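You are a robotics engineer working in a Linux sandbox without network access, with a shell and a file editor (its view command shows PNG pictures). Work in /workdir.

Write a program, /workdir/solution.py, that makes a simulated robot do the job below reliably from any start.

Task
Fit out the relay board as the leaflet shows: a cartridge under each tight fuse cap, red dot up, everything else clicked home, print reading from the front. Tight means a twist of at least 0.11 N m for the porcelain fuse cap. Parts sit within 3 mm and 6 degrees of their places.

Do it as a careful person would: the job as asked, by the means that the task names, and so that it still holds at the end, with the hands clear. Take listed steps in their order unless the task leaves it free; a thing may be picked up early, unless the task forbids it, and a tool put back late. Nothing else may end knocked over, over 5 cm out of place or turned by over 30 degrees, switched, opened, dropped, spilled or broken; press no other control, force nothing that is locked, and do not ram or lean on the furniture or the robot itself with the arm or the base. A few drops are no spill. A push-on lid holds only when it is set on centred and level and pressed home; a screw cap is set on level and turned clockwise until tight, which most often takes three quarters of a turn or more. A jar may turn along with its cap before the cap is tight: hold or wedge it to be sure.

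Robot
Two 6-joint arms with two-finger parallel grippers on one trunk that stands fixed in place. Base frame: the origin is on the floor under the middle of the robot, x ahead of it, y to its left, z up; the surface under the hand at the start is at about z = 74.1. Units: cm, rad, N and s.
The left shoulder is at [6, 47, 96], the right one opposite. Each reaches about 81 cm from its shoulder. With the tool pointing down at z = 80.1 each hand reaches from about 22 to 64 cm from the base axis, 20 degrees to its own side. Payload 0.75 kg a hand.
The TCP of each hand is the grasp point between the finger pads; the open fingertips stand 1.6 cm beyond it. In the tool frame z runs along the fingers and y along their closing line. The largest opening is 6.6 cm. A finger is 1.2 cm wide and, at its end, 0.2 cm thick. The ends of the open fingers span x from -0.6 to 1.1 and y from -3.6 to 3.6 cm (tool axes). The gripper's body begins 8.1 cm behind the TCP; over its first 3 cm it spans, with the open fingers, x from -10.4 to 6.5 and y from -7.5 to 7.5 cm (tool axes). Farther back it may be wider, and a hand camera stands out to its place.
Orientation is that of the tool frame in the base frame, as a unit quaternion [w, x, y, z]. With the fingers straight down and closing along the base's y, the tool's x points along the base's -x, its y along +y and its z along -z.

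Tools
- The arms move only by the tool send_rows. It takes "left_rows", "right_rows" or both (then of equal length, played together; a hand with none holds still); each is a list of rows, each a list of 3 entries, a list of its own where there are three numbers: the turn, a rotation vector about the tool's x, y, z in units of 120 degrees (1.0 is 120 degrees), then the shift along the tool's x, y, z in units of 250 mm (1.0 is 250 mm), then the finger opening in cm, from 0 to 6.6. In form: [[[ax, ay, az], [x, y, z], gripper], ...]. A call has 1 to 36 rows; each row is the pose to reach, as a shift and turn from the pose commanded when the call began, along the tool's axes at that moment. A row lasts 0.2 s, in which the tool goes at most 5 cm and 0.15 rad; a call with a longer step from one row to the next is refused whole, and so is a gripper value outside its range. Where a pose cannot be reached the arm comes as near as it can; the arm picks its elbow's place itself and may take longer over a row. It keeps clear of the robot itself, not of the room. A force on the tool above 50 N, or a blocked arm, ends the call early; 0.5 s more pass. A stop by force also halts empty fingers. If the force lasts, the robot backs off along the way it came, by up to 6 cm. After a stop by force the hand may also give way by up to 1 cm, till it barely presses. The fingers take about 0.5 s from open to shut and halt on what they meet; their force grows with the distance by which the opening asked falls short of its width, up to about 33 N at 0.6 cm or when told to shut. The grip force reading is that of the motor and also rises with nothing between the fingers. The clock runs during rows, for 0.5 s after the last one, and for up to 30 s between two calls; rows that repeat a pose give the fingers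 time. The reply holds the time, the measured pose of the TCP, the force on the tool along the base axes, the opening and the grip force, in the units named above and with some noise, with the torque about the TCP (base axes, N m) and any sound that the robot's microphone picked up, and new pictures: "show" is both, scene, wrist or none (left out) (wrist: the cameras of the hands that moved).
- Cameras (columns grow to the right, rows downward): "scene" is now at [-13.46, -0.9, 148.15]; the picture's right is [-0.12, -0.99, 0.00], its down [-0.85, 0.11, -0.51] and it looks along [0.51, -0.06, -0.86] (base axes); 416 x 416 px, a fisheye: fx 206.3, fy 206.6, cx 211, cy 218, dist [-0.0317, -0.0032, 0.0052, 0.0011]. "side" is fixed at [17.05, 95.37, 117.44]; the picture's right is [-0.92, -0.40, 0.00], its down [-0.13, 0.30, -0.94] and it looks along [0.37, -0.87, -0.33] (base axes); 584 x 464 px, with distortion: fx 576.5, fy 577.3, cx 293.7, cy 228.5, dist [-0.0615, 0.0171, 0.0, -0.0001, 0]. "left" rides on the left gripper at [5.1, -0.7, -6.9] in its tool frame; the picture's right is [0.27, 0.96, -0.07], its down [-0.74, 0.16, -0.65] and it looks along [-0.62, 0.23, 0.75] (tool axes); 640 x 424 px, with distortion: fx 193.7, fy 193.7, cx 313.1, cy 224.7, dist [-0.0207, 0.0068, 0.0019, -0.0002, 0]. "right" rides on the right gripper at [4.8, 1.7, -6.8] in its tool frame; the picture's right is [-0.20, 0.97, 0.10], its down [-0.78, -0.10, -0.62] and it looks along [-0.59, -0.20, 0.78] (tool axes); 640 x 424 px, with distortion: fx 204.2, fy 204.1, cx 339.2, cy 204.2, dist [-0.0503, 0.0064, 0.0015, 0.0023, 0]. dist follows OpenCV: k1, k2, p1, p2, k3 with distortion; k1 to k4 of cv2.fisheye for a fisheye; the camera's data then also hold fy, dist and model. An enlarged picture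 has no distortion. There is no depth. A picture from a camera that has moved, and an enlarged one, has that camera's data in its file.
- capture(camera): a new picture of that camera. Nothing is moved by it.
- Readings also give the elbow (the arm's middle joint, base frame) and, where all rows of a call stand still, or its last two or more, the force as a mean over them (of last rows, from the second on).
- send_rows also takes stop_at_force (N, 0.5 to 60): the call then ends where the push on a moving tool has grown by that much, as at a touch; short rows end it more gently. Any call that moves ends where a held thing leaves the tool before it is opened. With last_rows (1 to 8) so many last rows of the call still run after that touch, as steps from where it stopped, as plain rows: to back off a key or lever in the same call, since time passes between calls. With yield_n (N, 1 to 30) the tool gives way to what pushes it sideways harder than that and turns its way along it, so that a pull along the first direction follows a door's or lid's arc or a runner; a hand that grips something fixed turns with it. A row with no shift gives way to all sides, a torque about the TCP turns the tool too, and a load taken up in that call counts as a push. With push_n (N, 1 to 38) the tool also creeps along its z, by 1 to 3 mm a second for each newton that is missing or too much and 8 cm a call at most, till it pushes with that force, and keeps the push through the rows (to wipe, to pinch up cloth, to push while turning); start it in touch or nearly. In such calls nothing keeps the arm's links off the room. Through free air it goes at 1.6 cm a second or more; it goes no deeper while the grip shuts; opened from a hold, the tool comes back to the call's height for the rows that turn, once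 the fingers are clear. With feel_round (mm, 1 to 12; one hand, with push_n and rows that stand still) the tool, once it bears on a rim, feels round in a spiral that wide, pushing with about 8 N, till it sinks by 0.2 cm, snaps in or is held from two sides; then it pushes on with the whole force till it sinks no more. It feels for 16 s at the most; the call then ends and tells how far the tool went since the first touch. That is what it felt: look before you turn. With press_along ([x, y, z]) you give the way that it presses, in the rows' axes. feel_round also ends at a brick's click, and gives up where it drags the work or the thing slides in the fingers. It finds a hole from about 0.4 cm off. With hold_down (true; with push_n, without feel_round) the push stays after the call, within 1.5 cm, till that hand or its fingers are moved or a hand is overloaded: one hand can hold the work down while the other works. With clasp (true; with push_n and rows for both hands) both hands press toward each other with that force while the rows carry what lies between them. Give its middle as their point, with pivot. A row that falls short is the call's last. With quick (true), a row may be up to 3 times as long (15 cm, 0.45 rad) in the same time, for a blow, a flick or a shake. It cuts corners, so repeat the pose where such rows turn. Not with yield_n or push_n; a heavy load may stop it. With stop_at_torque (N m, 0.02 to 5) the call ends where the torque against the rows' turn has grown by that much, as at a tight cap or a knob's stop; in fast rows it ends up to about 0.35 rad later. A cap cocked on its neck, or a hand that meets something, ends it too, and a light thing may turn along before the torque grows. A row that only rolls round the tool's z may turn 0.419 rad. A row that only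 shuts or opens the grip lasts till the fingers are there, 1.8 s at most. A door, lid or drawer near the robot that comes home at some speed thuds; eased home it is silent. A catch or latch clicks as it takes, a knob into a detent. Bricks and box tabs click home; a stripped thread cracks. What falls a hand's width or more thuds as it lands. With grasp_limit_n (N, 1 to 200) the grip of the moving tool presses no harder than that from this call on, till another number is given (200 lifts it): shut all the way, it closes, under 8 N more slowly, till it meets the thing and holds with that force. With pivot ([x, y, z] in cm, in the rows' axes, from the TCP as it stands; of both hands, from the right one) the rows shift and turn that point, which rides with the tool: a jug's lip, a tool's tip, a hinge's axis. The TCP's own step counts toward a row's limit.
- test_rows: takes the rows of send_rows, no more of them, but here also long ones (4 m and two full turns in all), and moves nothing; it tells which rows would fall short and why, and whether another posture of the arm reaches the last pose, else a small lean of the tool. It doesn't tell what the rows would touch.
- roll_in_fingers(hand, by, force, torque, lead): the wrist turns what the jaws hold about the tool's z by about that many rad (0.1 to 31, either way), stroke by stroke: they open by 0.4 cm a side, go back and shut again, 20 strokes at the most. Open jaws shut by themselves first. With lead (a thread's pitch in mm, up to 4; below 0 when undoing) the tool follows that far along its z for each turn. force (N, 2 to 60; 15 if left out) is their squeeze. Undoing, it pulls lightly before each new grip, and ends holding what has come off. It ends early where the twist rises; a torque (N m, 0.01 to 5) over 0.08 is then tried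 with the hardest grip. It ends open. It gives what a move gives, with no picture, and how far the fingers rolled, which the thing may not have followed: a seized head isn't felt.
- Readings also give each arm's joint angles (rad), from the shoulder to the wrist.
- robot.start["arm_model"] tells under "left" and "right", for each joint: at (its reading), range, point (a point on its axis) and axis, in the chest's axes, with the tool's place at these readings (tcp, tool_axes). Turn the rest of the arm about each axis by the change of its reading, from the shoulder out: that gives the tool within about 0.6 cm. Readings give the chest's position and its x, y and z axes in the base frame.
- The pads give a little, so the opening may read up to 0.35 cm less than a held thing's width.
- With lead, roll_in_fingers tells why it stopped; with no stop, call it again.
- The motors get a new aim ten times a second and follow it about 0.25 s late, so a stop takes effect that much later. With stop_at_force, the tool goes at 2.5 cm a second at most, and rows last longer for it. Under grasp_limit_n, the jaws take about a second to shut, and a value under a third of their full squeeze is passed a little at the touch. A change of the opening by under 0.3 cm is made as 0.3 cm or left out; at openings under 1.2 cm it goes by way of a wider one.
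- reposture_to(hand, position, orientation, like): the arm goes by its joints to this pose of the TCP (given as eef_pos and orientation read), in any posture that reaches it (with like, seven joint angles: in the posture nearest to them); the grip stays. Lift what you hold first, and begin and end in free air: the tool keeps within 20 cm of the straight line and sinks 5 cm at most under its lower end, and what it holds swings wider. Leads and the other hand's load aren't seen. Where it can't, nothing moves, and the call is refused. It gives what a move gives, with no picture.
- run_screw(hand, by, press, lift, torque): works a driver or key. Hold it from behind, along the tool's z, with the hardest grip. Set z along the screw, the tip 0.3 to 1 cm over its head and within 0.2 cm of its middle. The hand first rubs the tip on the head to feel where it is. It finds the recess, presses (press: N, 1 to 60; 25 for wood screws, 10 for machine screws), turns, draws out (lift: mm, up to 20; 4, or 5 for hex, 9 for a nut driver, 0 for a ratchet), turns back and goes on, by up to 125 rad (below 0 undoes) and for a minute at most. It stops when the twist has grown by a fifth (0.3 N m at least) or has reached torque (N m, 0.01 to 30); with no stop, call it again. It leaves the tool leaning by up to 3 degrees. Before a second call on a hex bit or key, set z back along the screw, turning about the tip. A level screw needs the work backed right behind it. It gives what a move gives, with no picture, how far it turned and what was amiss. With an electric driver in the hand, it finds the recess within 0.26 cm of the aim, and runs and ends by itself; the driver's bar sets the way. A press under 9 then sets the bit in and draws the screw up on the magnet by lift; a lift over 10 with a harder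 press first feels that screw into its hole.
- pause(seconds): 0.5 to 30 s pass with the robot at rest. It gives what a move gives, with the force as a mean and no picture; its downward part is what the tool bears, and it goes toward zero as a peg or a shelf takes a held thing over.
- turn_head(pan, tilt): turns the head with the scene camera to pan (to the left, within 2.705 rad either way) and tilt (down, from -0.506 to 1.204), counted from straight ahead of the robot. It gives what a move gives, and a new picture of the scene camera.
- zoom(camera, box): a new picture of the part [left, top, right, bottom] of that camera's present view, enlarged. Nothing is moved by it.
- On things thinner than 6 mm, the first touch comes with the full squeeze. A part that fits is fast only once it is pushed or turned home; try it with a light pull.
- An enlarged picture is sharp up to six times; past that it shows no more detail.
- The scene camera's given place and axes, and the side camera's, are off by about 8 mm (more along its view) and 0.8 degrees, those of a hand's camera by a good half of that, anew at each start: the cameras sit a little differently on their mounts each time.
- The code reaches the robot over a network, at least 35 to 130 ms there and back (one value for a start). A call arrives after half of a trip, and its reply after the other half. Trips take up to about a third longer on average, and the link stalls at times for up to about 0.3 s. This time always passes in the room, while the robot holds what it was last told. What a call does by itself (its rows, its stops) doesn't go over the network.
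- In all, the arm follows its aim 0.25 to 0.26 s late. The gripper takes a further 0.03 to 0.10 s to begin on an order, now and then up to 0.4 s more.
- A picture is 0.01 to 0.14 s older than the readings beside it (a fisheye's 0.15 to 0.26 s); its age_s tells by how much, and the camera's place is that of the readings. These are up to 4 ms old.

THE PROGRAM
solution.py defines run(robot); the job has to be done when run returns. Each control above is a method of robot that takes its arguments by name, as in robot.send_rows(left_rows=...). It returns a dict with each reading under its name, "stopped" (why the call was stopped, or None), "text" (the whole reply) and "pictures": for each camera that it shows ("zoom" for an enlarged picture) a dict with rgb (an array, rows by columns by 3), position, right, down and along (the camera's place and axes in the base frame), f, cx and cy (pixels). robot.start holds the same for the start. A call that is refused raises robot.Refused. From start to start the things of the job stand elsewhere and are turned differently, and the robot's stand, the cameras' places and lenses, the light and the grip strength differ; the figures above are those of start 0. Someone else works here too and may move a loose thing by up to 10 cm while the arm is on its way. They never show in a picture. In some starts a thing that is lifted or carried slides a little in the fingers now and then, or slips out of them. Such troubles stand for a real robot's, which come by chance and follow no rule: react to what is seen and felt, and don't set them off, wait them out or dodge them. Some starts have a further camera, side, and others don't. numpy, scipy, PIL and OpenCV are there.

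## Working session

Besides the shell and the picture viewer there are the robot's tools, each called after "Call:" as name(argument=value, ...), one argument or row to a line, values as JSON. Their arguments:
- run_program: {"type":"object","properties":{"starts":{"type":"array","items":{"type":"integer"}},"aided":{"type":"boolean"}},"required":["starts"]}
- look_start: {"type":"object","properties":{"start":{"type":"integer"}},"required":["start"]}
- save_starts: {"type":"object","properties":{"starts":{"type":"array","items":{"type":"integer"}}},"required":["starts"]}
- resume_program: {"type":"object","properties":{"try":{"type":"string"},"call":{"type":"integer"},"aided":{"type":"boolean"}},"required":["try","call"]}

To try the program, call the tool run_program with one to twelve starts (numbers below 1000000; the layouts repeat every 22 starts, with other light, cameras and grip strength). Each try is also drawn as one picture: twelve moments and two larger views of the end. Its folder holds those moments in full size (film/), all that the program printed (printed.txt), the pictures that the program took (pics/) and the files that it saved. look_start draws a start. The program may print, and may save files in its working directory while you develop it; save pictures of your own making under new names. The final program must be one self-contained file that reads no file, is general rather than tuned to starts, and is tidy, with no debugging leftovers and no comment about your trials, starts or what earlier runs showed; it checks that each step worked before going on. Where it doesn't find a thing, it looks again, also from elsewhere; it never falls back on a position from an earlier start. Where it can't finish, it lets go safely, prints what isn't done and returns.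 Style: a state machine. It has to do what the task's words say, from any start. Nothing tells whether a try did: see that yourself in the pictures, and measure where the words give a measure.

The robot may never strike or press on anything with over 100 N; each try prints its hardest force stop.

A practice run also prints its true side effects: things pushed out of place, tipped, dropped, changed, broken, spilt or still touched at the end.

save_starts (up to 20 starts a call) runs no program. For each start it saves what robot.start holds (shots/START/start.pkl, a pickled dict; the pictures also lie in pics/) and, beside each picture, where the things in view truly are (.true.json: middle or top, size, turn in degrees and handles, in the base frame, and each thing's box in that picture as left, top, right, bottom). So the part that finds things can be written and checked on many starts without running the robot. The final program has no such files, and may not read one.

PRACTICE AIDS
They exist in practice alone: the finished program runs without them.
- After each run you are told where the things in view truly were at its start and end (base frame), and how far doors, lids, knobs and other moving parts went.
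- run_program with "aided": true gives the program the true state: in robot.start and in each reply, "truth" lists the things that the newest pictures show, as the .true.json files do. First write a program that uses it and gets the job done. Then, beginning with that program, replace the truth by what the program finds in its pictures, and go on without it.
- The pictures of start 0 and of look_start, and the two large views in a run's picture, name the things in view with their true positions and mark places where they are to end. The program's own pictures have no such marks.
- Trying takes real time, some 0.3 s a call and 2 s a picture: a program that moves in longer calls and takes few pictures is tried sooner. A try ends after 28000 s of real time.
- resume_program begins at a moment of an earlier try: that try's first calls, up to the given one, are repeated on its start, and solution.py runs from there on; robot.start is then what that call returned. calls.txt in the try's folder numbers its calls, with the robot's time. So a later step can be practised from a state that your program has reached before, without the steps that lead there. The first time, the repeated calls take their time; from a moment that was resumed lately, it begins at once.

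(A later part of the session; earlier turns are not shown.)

View /workdir/tmp/m.png

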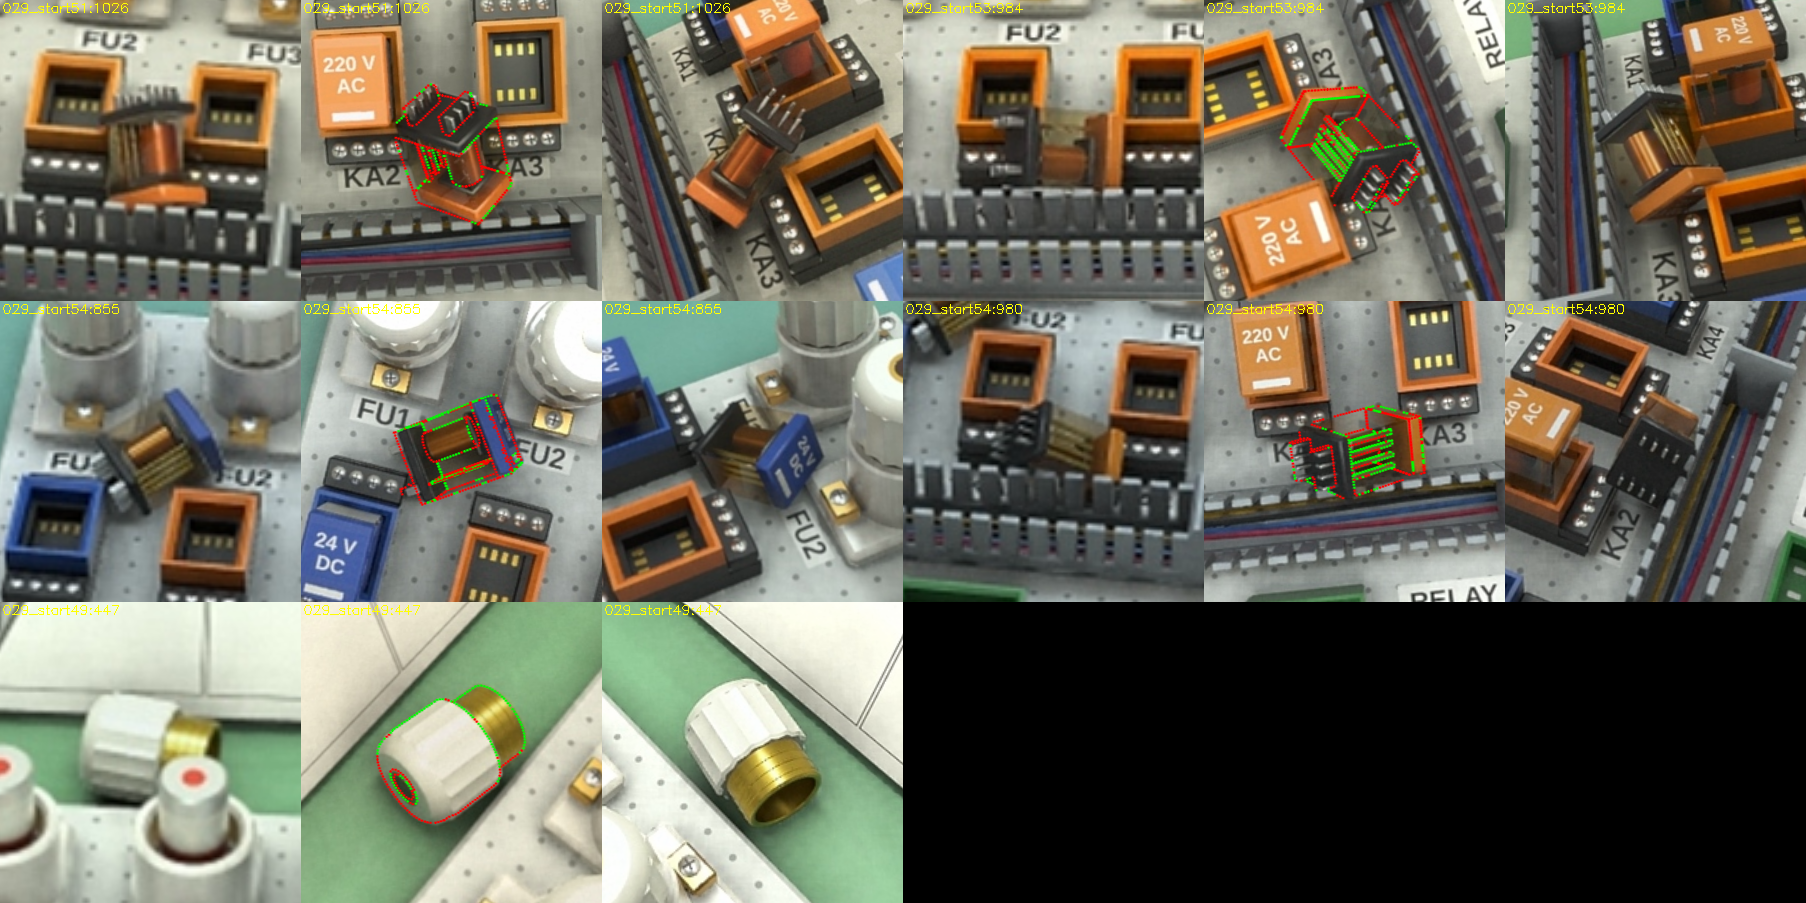

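```bash
cd /workdir && cat tmp/d8.py; sed -n 1,41p src/e_arm.py; sed -n 64,99p src/e_arm.py; dev/lg.sh 029_start54 868 890 250; cat > tmp/p1.py <<'E'
import sys;sys.path.insert(0,'dev')
from lib import *
import collections
for a in sys.argv[1:]:
    run,n=a.split(':');S,j=job_at(run,int(n));b=j.bench
    for p in [p for p in b.parts if p.has_fallen]:
        ob=b.obstacles(p);k=p.kind;G=S.side_grasps(k,range(-175,180,10),j.arms,b.scale)+S.end_grasps(k.shape,j.arms);C=collections.Counter();best=[]
        for g in G:
          for sp in k.spins:
            T=p.place@sp@g.pose;arm=g.arm
            if abs(T[2,1])>.7 or T[2,2]>0: continue
            f=ob.clearance(S.apply(T,S.finger_points(round(g.width+.8,1))),1);bd=ob.clearance(S.apply(T,S.body_points(arm)),1.8);free=S.strain(arm,T,g.width+.8,S.Obstacles([S.TRUNK],0))
            C['reach' if np.isinf(free) else 'fing' if f<.1 else 'body' if bd<.3 else 'ok']+=1
            if np.isfinite(free) and bd>.3: best.append((round(f,2),round(g.width,1),round(T[2,1],2),round(T[2,2],2)))
        m=S.plan_righting(b,j.arms,p);print(a,k.name,dict(C),np.array(sorted(best)[-3:]).tolist(),m and (m.purpose,m.cost))
E
python tmp/p1.py 029_start51:1060 029_start53:1000 029_start54:1010 029_start49:470
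```

```text
import sys;sys.path.insert(0,'/workdir/dev')
from cases import *
from multiprocessing import Pool
S=module('h');C=cases(S);G=pickle.load(open('tmp/ident.pkl','rb'))
def one(i):
    d=C[i];S,j=job_at(d.run,d.n-1);b=j.bench;b.mishaps=[];k=b.kinds[d.kind];p=S.Part(k,G[i][1]);b.parts.append(p);o=[];t=time.time();m0=p.middle;l=S.lean_of(p.place)/S.DEG
    b.clutter=[c for c in b.clutter if np.linalg.norm((c[1][:3,3]-m0)[:2])>4 or c[0].high[2]>20]
    for n in range(7):
        m=S.plan_move(b,j.arms,p,b.open_seats(k)[0]) or next(filter(None,S.plan_clearing(b,j.arms,p)),None)
        if not m: o.append('NONE');break
        o.append('%s%s%s%.0f'%('' if m.part is p else 'x',m.purpose[0],m.grasp.arm.name[0].upper(),m.cost));m.part.place=m.goal
        if m.purpose=='fit': break
    return '%d:%s t%.0f %s %s'%(i,k.name.split()[-1][:4] if d.kind<7 else 'term',l,(m0-(0,0,b.table)).round(1) if not o[-1][0]=='f' else '',' '.join(o))
print(' | '.join(Pool(2).map(one,list(map(int,sys.argv[1:])) or [i for i in G if i!=18],1)))


# --------------------------------------------------------------------------- an arm

SHOULDER = np.array([6.0, 47.0, 96.0])
UPPER_ARM, UPPER_ARM_BEND, FOREARM, HAND = 30.585, 0.1959, 30.0, 19.97
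STRETCH = 59.9
JOINT_AXES = (2, 1, 1, 2, 1, 2)
LINKS = [shift(), shift(UPPER_ARM * np.sin(UPPER_ARM_BEND), 0, UPPER_ARM * np.cos(UPPER_ARM_BEND)),
         shift(), shift(z=FOREARM), shift(), shift(z=HAND)]
JOINT_RANGE = np.array([[-1.7, -1.3, 0.2, -2.1, 0.12, -2.9], [1.7, 1.218, 2.9, 2.1, 2.1, 2.9]])
STIFFNESS = np.array([270.0, 270.0, 200.0, 110.0, 130.0, 20.0])  # N m a radian
# Friction leaves each joint this far from its aim, after it has turned up (first row) or down its scale.
PLAY = np.array([[-0.2, 0.05, -0.25, -0.2, -0.25, -0.3], [0.2, 1.15, 1.15, 0.2, 0.4, 0.3]]) * DEG
PLAY_WITH_REACH = np.outer([0.3, 1.2], [0, 1, 0, 0, 0, 0]) * DEG
OPEN = 6.6


class Setback(Exception):
    """A step did not work."""


def between(start, goal, share):
    """The pose part of the way from one pose to another."""
    return start @ from_vector(share * to_vector(inv(start) @ goal))


def rows_between(start, goal):
    """How many rows of the longest kind the way between two poses takes."""
    step = to_vector(inv(start) @ goal)
    return max(norm(step[:3]) / 4.5, norm(step[3:]) / 0.135)


def zoom_box(picture, middle, half_height):
    """A box of the picture's own proportions, moved to lie inside it."""
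    size = np.array(np.shape(picture["rgb"])[1::-1])
    half = size * np.clip(half_height / size[1], 1 / 12, 0.499)
    middle = np.clip(middle, half, size - half)
    return np.r_[middle - half, middle + half].tolist()


    def forward(self, joints):
        return self.lean @ self.chain(joints + self.offsets)[0]

    def wrist(self, tool):
        """Where the wrist is, from the shoulder."""
        return apply(inv(self.lean) @ tool, (0, 0, -HAND)) - self.shoulder

    def backward(self, tool):
        """The joints for a pose of the tool, or None if it is out of reach."""
        x, y, z = self.wrist(tool)
        distance = norm((x, y, z))
        if not 15 < distance < STRETCH:
            return None
        bend = np.arccos((distance ** 2 - UPPER_ARM ** 2 - FOREARM ** 2) / (2 * UPPER_ARM * FOREARM))
        upper = np.arctan2(np.hypot(x, y), z) - np.arctan2(FOREARM * np.sin(bend), UPPER_ARM + FOREARM * np.cos(bend))
        wrist = turn(y=-upper - bend) @ turn(z=-np.arctan2(y, x)) @ inv(self.lean) @ tool
        joints = np.array([np.arctan2(y, x), upper - UPPER_ARM_BEND, bend + UPPER_ARM_BEND,
                           np.arctan2(wrist[1, 2], wrist[0, 2]), lean_of(wrist),
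                           np.arctan2(wrist[2, 1], -wrist[2, 0])]) - self.offsets
        return joints if ((joints > JOINT_RANGE[0]) & (joints < JOINT_RANGE[1])).all() else None

    def within_reach(self, tool, spare=0.02):
        """The pose, drawn towards the shoulder as far as the arm needs."""
        wrist = self.wrist(tool)
        return shift(*unit(wrist) * min(STRETCH - spare - norm(wrist), 0)) @ tool

    def jacobian(self, point):
        _, points, axes = self.chain(self.joints + self.offsets)
        return np.c_[np.cross(axes, point - points), axes].T

    def play(self, joints):
        return PLAY + PLAY_WITH_REACH * np.sin(joints[1] + UPPER_ARM_BEND) + self.trim

    @property
    def tool(self):
        return self.forward(self.joints)
#868 inspect blue relay stage left cost 9.66 tilt 75 [52.82 14.67]
 seen 1.28 [2.0 -0.1 -1.0 -0.3 0.5 -0.3] sure, lean 74
#871 take
SETBACK the hand does not get to its place
029_start51:1060 orange relay {'reach': 1777, 'fing': 143} [[-0.26, 2.2, -0.59, -0.68], [-0.26, 2.2, 0.59, -0.68], [-0.25, 2.8, 0.64, -0.7]] None
029_start53:1000 orange relay {'reach': 853, 'fing': 131} [[-0.27, 4.2, -0.39, -0.83], [-0.26, 4.2, -0.39, -0.9], [-0.25, 4.2, 0.39, -0.9]] None
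029_start54:1010 blue relay {'reach': 876, 'fing': 108} [[-0.12, 2.5, -0.0, -0.94], [0.05, 2.5, 0.0, -0.86], [0.05, 2.5, -0.0, -0.86]] None
029_start54:1010 orange relay {'fing': 422, 'reach': 562} [[-0.46, 1.9, 0.21, -0.98], [-0.46, 1.9, 0.21, -0.86], [-0.32, 3.8, 0.54, -0.81]] None
029_start49:470 fuse cap {'reach': 6625, 'fing': 143} [] None
```

```bash
cd /workdir && grep -n "^PAD\|^FINGER" -A3 src/c_models.py; python - <<'E'
import sys;sys.path.insert(0,'dev')
from lib import *
S=module('h');d=[d for d in snaps('029_start52',S) if d.n>=930 and hasattr(d,'tiles')][0];b=bench_of(d,S);V=d.get();ims=[]
for p in b.parts:
    if p.kind.is_slender:
        v=S.best_view(V,p.middle);print(p.middle,S.recognise(v,p.kind,p.place,1.5,b.scene(p))[0]);ims.append(overlay(S,v.towards(p.middle,16,12),[p.thing],1))
c=np.array([42.9,17.7,75.6]);ims.append(overlay(S,S.best_view(V,c).towards(c,16,12),[]))
mont(ims,3)
E
```

```text
175:PAD = np.array([0.25, 0, 0.7])
176-# Sections of a finger in the tool's axes, the gripper being shut: z, least and greatest x, least and greatest y.
177:FINGER = [(-8.1, -2.0, 1.9, 0.9, 2.7), (-5.9, -2.5, 2.3, 0.78, 2.7), (-4.9, -2.5, 2.7, 0.65, 2.6),
178-          (-3.64, -2.036, 1.862, 0.515, 2.51), (1.6, -0.168, 0.833, 0.0, 0.169)]
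179-
180-
[ 67.36 -23.64  74.15] 1.7173916877702227
[77.05 50.68 74.15] 1.193921805374206
```

View /workdir/tmp/m.png

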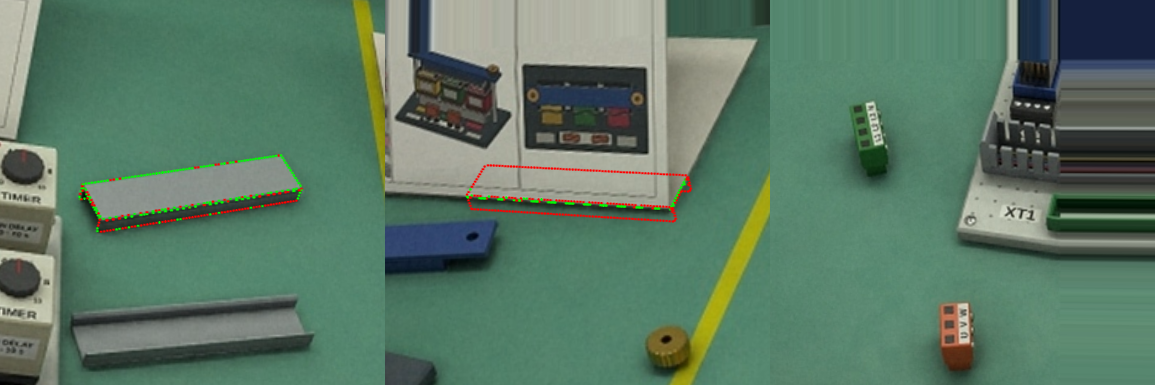

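```bash
cd /workdir && dev/lg.sh 029_start52 944 1064 130 | grep -v "^ hold\|^ board\|^ bring" | head -60; grep -n "cover\|thud" runs/029_start52/log.txt | tail -5; ls runs/029_start52/film
```

```text
#944 survey
 missing []
#955 inspect duct cover fit right cost 4.76 tilt 40 [ 55.89 -27.33]
 seen 1.66 [1.5 -1.5 0.0 -0.0 -0.0 -0.7] lean 0
#957 take
#978 carry
#980 align
#988 insert
#990 press
 push 8 h 0.13 [ 1.57 1.79 7.81 0.37 -0.22 -0.01] F [4.35 6.64 4.25]
 #992 send_rows: heard: snap
 push 15 h -0.00 [ 0.98 0.9 1.35 0.1 -0.09 -0.06] F [ 2.01 2.35 17.53]
 push 22 h -0.01 [ 0.86 0.88 0.08 0.04 0.09 -0.2 ] F [ 0.95 1.31 26.82]
 push 3 h -0.02 [ 0.82 0.77 0.12 -0.02 -0.06 -0.23] F [-2.32 -2.96 11.61]
#994 release
#999 verify
 VERDICT duct cover ok [ 0.04 -0.28 -1.07 0.07 -0.66 0.5 ] 0.75 True
#1001 survey
 missing []
#1012 survey
 missing []
#1022 inspect green terminal block fit left cost 1.16 tilt 5 [46.78 24.62]
 seen 1.74 [2.1 1.1 0.0 -0.0 0.0 -0.5] lean 0
#1024 take
#1029 carry
#1031 align
#1038 insert
 push 5 h 1.25 [-0.89 0.32 0.02 0.18 0.26 0.03] F [ 2.65 -2.53 9.85]
#1040 align
#1045 insert
 push 5 h 1.25 [-1.26 0.68 -0.02 0.25 0.3 -0.07] F [ 1.27 -1.57 13.28]
#1047 align
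#1062 insert
 push 5 h 1.25 [-0.72 0.7 -0. 0.04 0.34 0.37] F [ 1.37 -0.76 8.89]
#1064 align
#1064 put_aside
#1064 carry
373:#924 t1645 r1684 recover
377:#937 t1653 r1699 inspect duct cover drag right cost 13.49 tilt 36 [ 67.36 -23.64]
383:#955 t1679 r1731 inspect duct cover fit right cost 4.76 tilt 40 [ 55.89 -27.33]
403:  VERDICT duct cover ok [ 0.04 -0.28 -1.07  0.07 -0.66  0.5 ] 0.75 True
856:#1839 t2776 r2653 recover
00_0s.png
01_50s.png
02_142s.png
03_278s.png
04_433s.png
05_664s.png
06_941s.png
07_1164s.png
08_1433s.png
09_1958s.png
10_2410s.png
11_2976s.png
```

View /workdir/runs/029_start52/film.png

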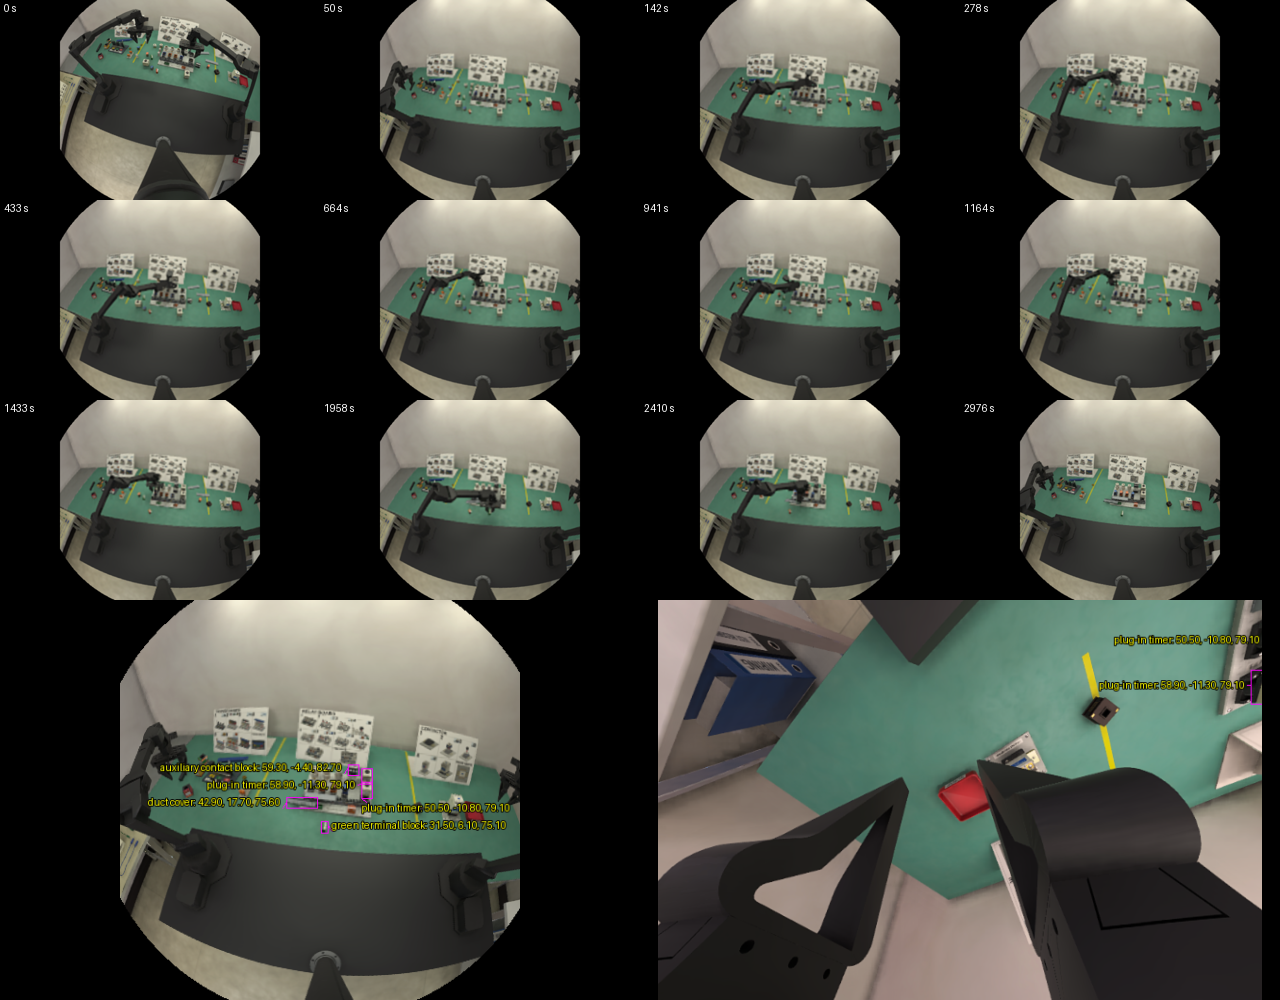

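```bash
cd /workdir && dev/lg.sh 029_start51 145 330 130 | grep -E "inspect|seen|red|SETB" | head -50; echo; dev/lg.sh 029_start56 149 215 130 | grep -E "inspect|seen|red|SETB"; grep -n "def cartridge_shape" -A9 src/c_models.py;  grep -n "def cover_shape" -A12 src/c_models.py
```

```text
#149 inspect fuse cartridge stage left cost 5.78 tilt 85 [50.34 22.98]
 seen 1.45 [-1.0 -0.4 0.3 0.1 0.2 0.0] sure, lean 90
#169 inspect fuse cartridge stage left cost 1.78 tilt -45 [24.76 -1.29]
 seen 1.33 [0.0 0.1 56.1 179.4 0.0 0.0] lean 90
#172 inspect fuse cartridge stage right cost 5.80 tilt -85 [29.47 1.38]
 seen 1.51 [0.0 0.6 1.8 -0.2 -0.0 0.0] lean 90
#192 inspect fuse cartridge stage left cost 1.79 tilt -45 [32. -2.58]
 seen 1.63 [-0.0 0.5 55.7 -179.8 -0.0 -0.0] lean 90
#195 inspect fuse cartridge stage right cost 5.21 tilt -45 [32.07 2.85]
 seen 1.51 [-0.1 -0.0 56.0 179.4 0.0 0.3] lean 90
#198 inspect fuse cartridge stage left cost 2.60 tilt -45 [32.11 -2.54]
 seen 1.59 [0.2 -0.4 51.4 -179.7 -0.0 0.6] lean 90
#201 inspect fuse cartridge stage right cost 5.98 tilt -45 [32.06 2.64]
 seen 1.50 [0.1 -0.2 52.5 -180.0 -0.0 0.4] lean 90
#204 inspect fuse cartridge stage left cost 2.68 tilt -45 [32.11 -2.5 ]
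 seen 1.54 [0.0 0.1 -2.0 -0.1 -0.0 -0.0] lean 90
 red 0.74
#230 inspect fuse cartridge fit left cost 1.71 tilt 20 [27. 0.]
 seen 1.65 [-0.4 -3.4 -0.0 0.0 -0.0 0.0] lean 0
 red 0.79
#280 inspect fuse cap fit left cost 8.40 tilt 40 [63.39 30.48]
 seen 1.72 [1.2 0.6 0.0 0.0 -0.0 -0.0] lean 0

#153 inspect fuse cartridge stage left cost 5.56 tilt -45 [46.4 27.04]
 seen 1.49 [0.4 -0.1 0.0 0.3 -0.2 0.0] sure, lean 89
 red -0.17
#155 inspect fuse cartridge stage left cost 6.41 tilt 85 [41.45 26.43]
 seen 1.45 [-0.4 -0.6 0.2 -0.1 0.0 -0.0] sure, lean 91
#170 inspect fuse cartridge stage left cost 1.80 tilt 55 [32. 20.46]
 seen 1.61 [0.0 -0.7 50.2 179.9 0.0 0.0] lean 90
#172 inspect fuse cartridge stage left cost 3.80 tilt 55 [31.95 15.49]
 seen 1.55 [-0.0 -1.1 -0.1 -0.3 -0.0 -0.0] lean 90
 red 0.25
#193 inspect fuse cartridge fit left cost 1.51 tilt 5 [32. 0.]
 seen 1.59 [0.7 0.6 -0.0 0.0 -0.0 -0.0] lean 0
 red 1.24
83:def cartridge_shape():
84-    shape = Shape()
85-    radius, top = _(1.053), _(5.008)
86-    shape.loft([disc(radius, z) for z in (_(-0.041), _(0.787), _(2.215), _(2.809), _(4.302), top - 0.1)]
87-               + [disc(radius - _(0.092), top), disc(_(0.366), top)],
88-               [(190, 235, 205), (285, 285, 270), (225, 70, 85), (285, 285, 270), (190, 235, 205), STEEL, WHITE, RED])
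89-    return shape
90-
91-
92-def cap_shape():
158:def cover_shape():
159-    shape = Shape()
160-    length, width, top, wall = _(14.166), _(3.085), _(1.131), _(0.18)
161-    shape.box(length, width, top - wall, top, GREY)
162-    for side in (-1, 1):
163-        shape.box(length, wall, _(-0.016), top - wall, GREY, (0, side * (width - wall) / 2))
164-    shape.solid((-length / 2, -width / 2, 0), (length / 2, width / 2, top))
165-    return shape
166-
167-
168-def block(width, depth, height):
169-    shape = Shape()
170-    shape.box(width, depth, 0, height, BLACK)
```

```bash
cd /workdir && ls && wc -l src/* && ls dev tmp | head -120
```

```text
dev
pics
runs
shots
solution.py
src
start0
tmp
    77 src/a_geometry.py
    96 src/b_shapes.py
   186 src/c_models.py
   354 src/d_vision.py
   237 src/e_arm.py
   412 src/f_bench.py
   267 src/g_plan.py
   486 src/h_job.py
  2115 total
dev:
base0.py
build.py
bundle.py
cases.py
collect.py
dbg.py
drop.py
ed.py
lg.sh
lib.py
sum.py
tl.py
util.py

tmp:
_D.py
_S.py
a.py
a.txt
a1.py
all0.pkl
all1.pkl
b.txt
b1.py
b2.py
b3.py
b4.py
b5.py
b6.py
b7.py
bposes.pkl
bposes2.pkl
bposes3.pkl
c1.py
c2.py
c3.py
c4.py
c5.py
c_A.py
c_models0.py
c_models1.py
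covers.pkl
d1.py
d10.py
d2.py
d3.py
d4.py
d5.py
d6.py
d7.py
d8.py
d9.py
e1.py
e2.py
e3.py
e4.py
e5.py
e6.py
e7.py
e8.py
e9.py
f1.py
f2.py
fing.pkl
g1.pkl
g1.py
g2.py
g2_a0.pkl
g2_a1.pkl
g2_b0.pkl
g2_b1.pkl
g3.py
g4.py
g4_0.pkl
g4_1.pkl
g4s.py
g5.py
g6.py
h1.py
i1.py
i2.py
i3.py
i4.py
ident.pkl
k1.py
k2.py
k2b.py
k3.py
k4.py
k5.py
l.txt
l1.py
m.png
mont.py
o1
o1.txt
o2
o2.txt
o3.txt
ov.py
p1.py
p2.py
q1.py
q2.py
q3.py
r1.py
r2.py
r3.py
s1.py
s2.py
s3.py
s4.py
sight.pkl
src017
src_019
src_025
src_026
src_028
src_029
```

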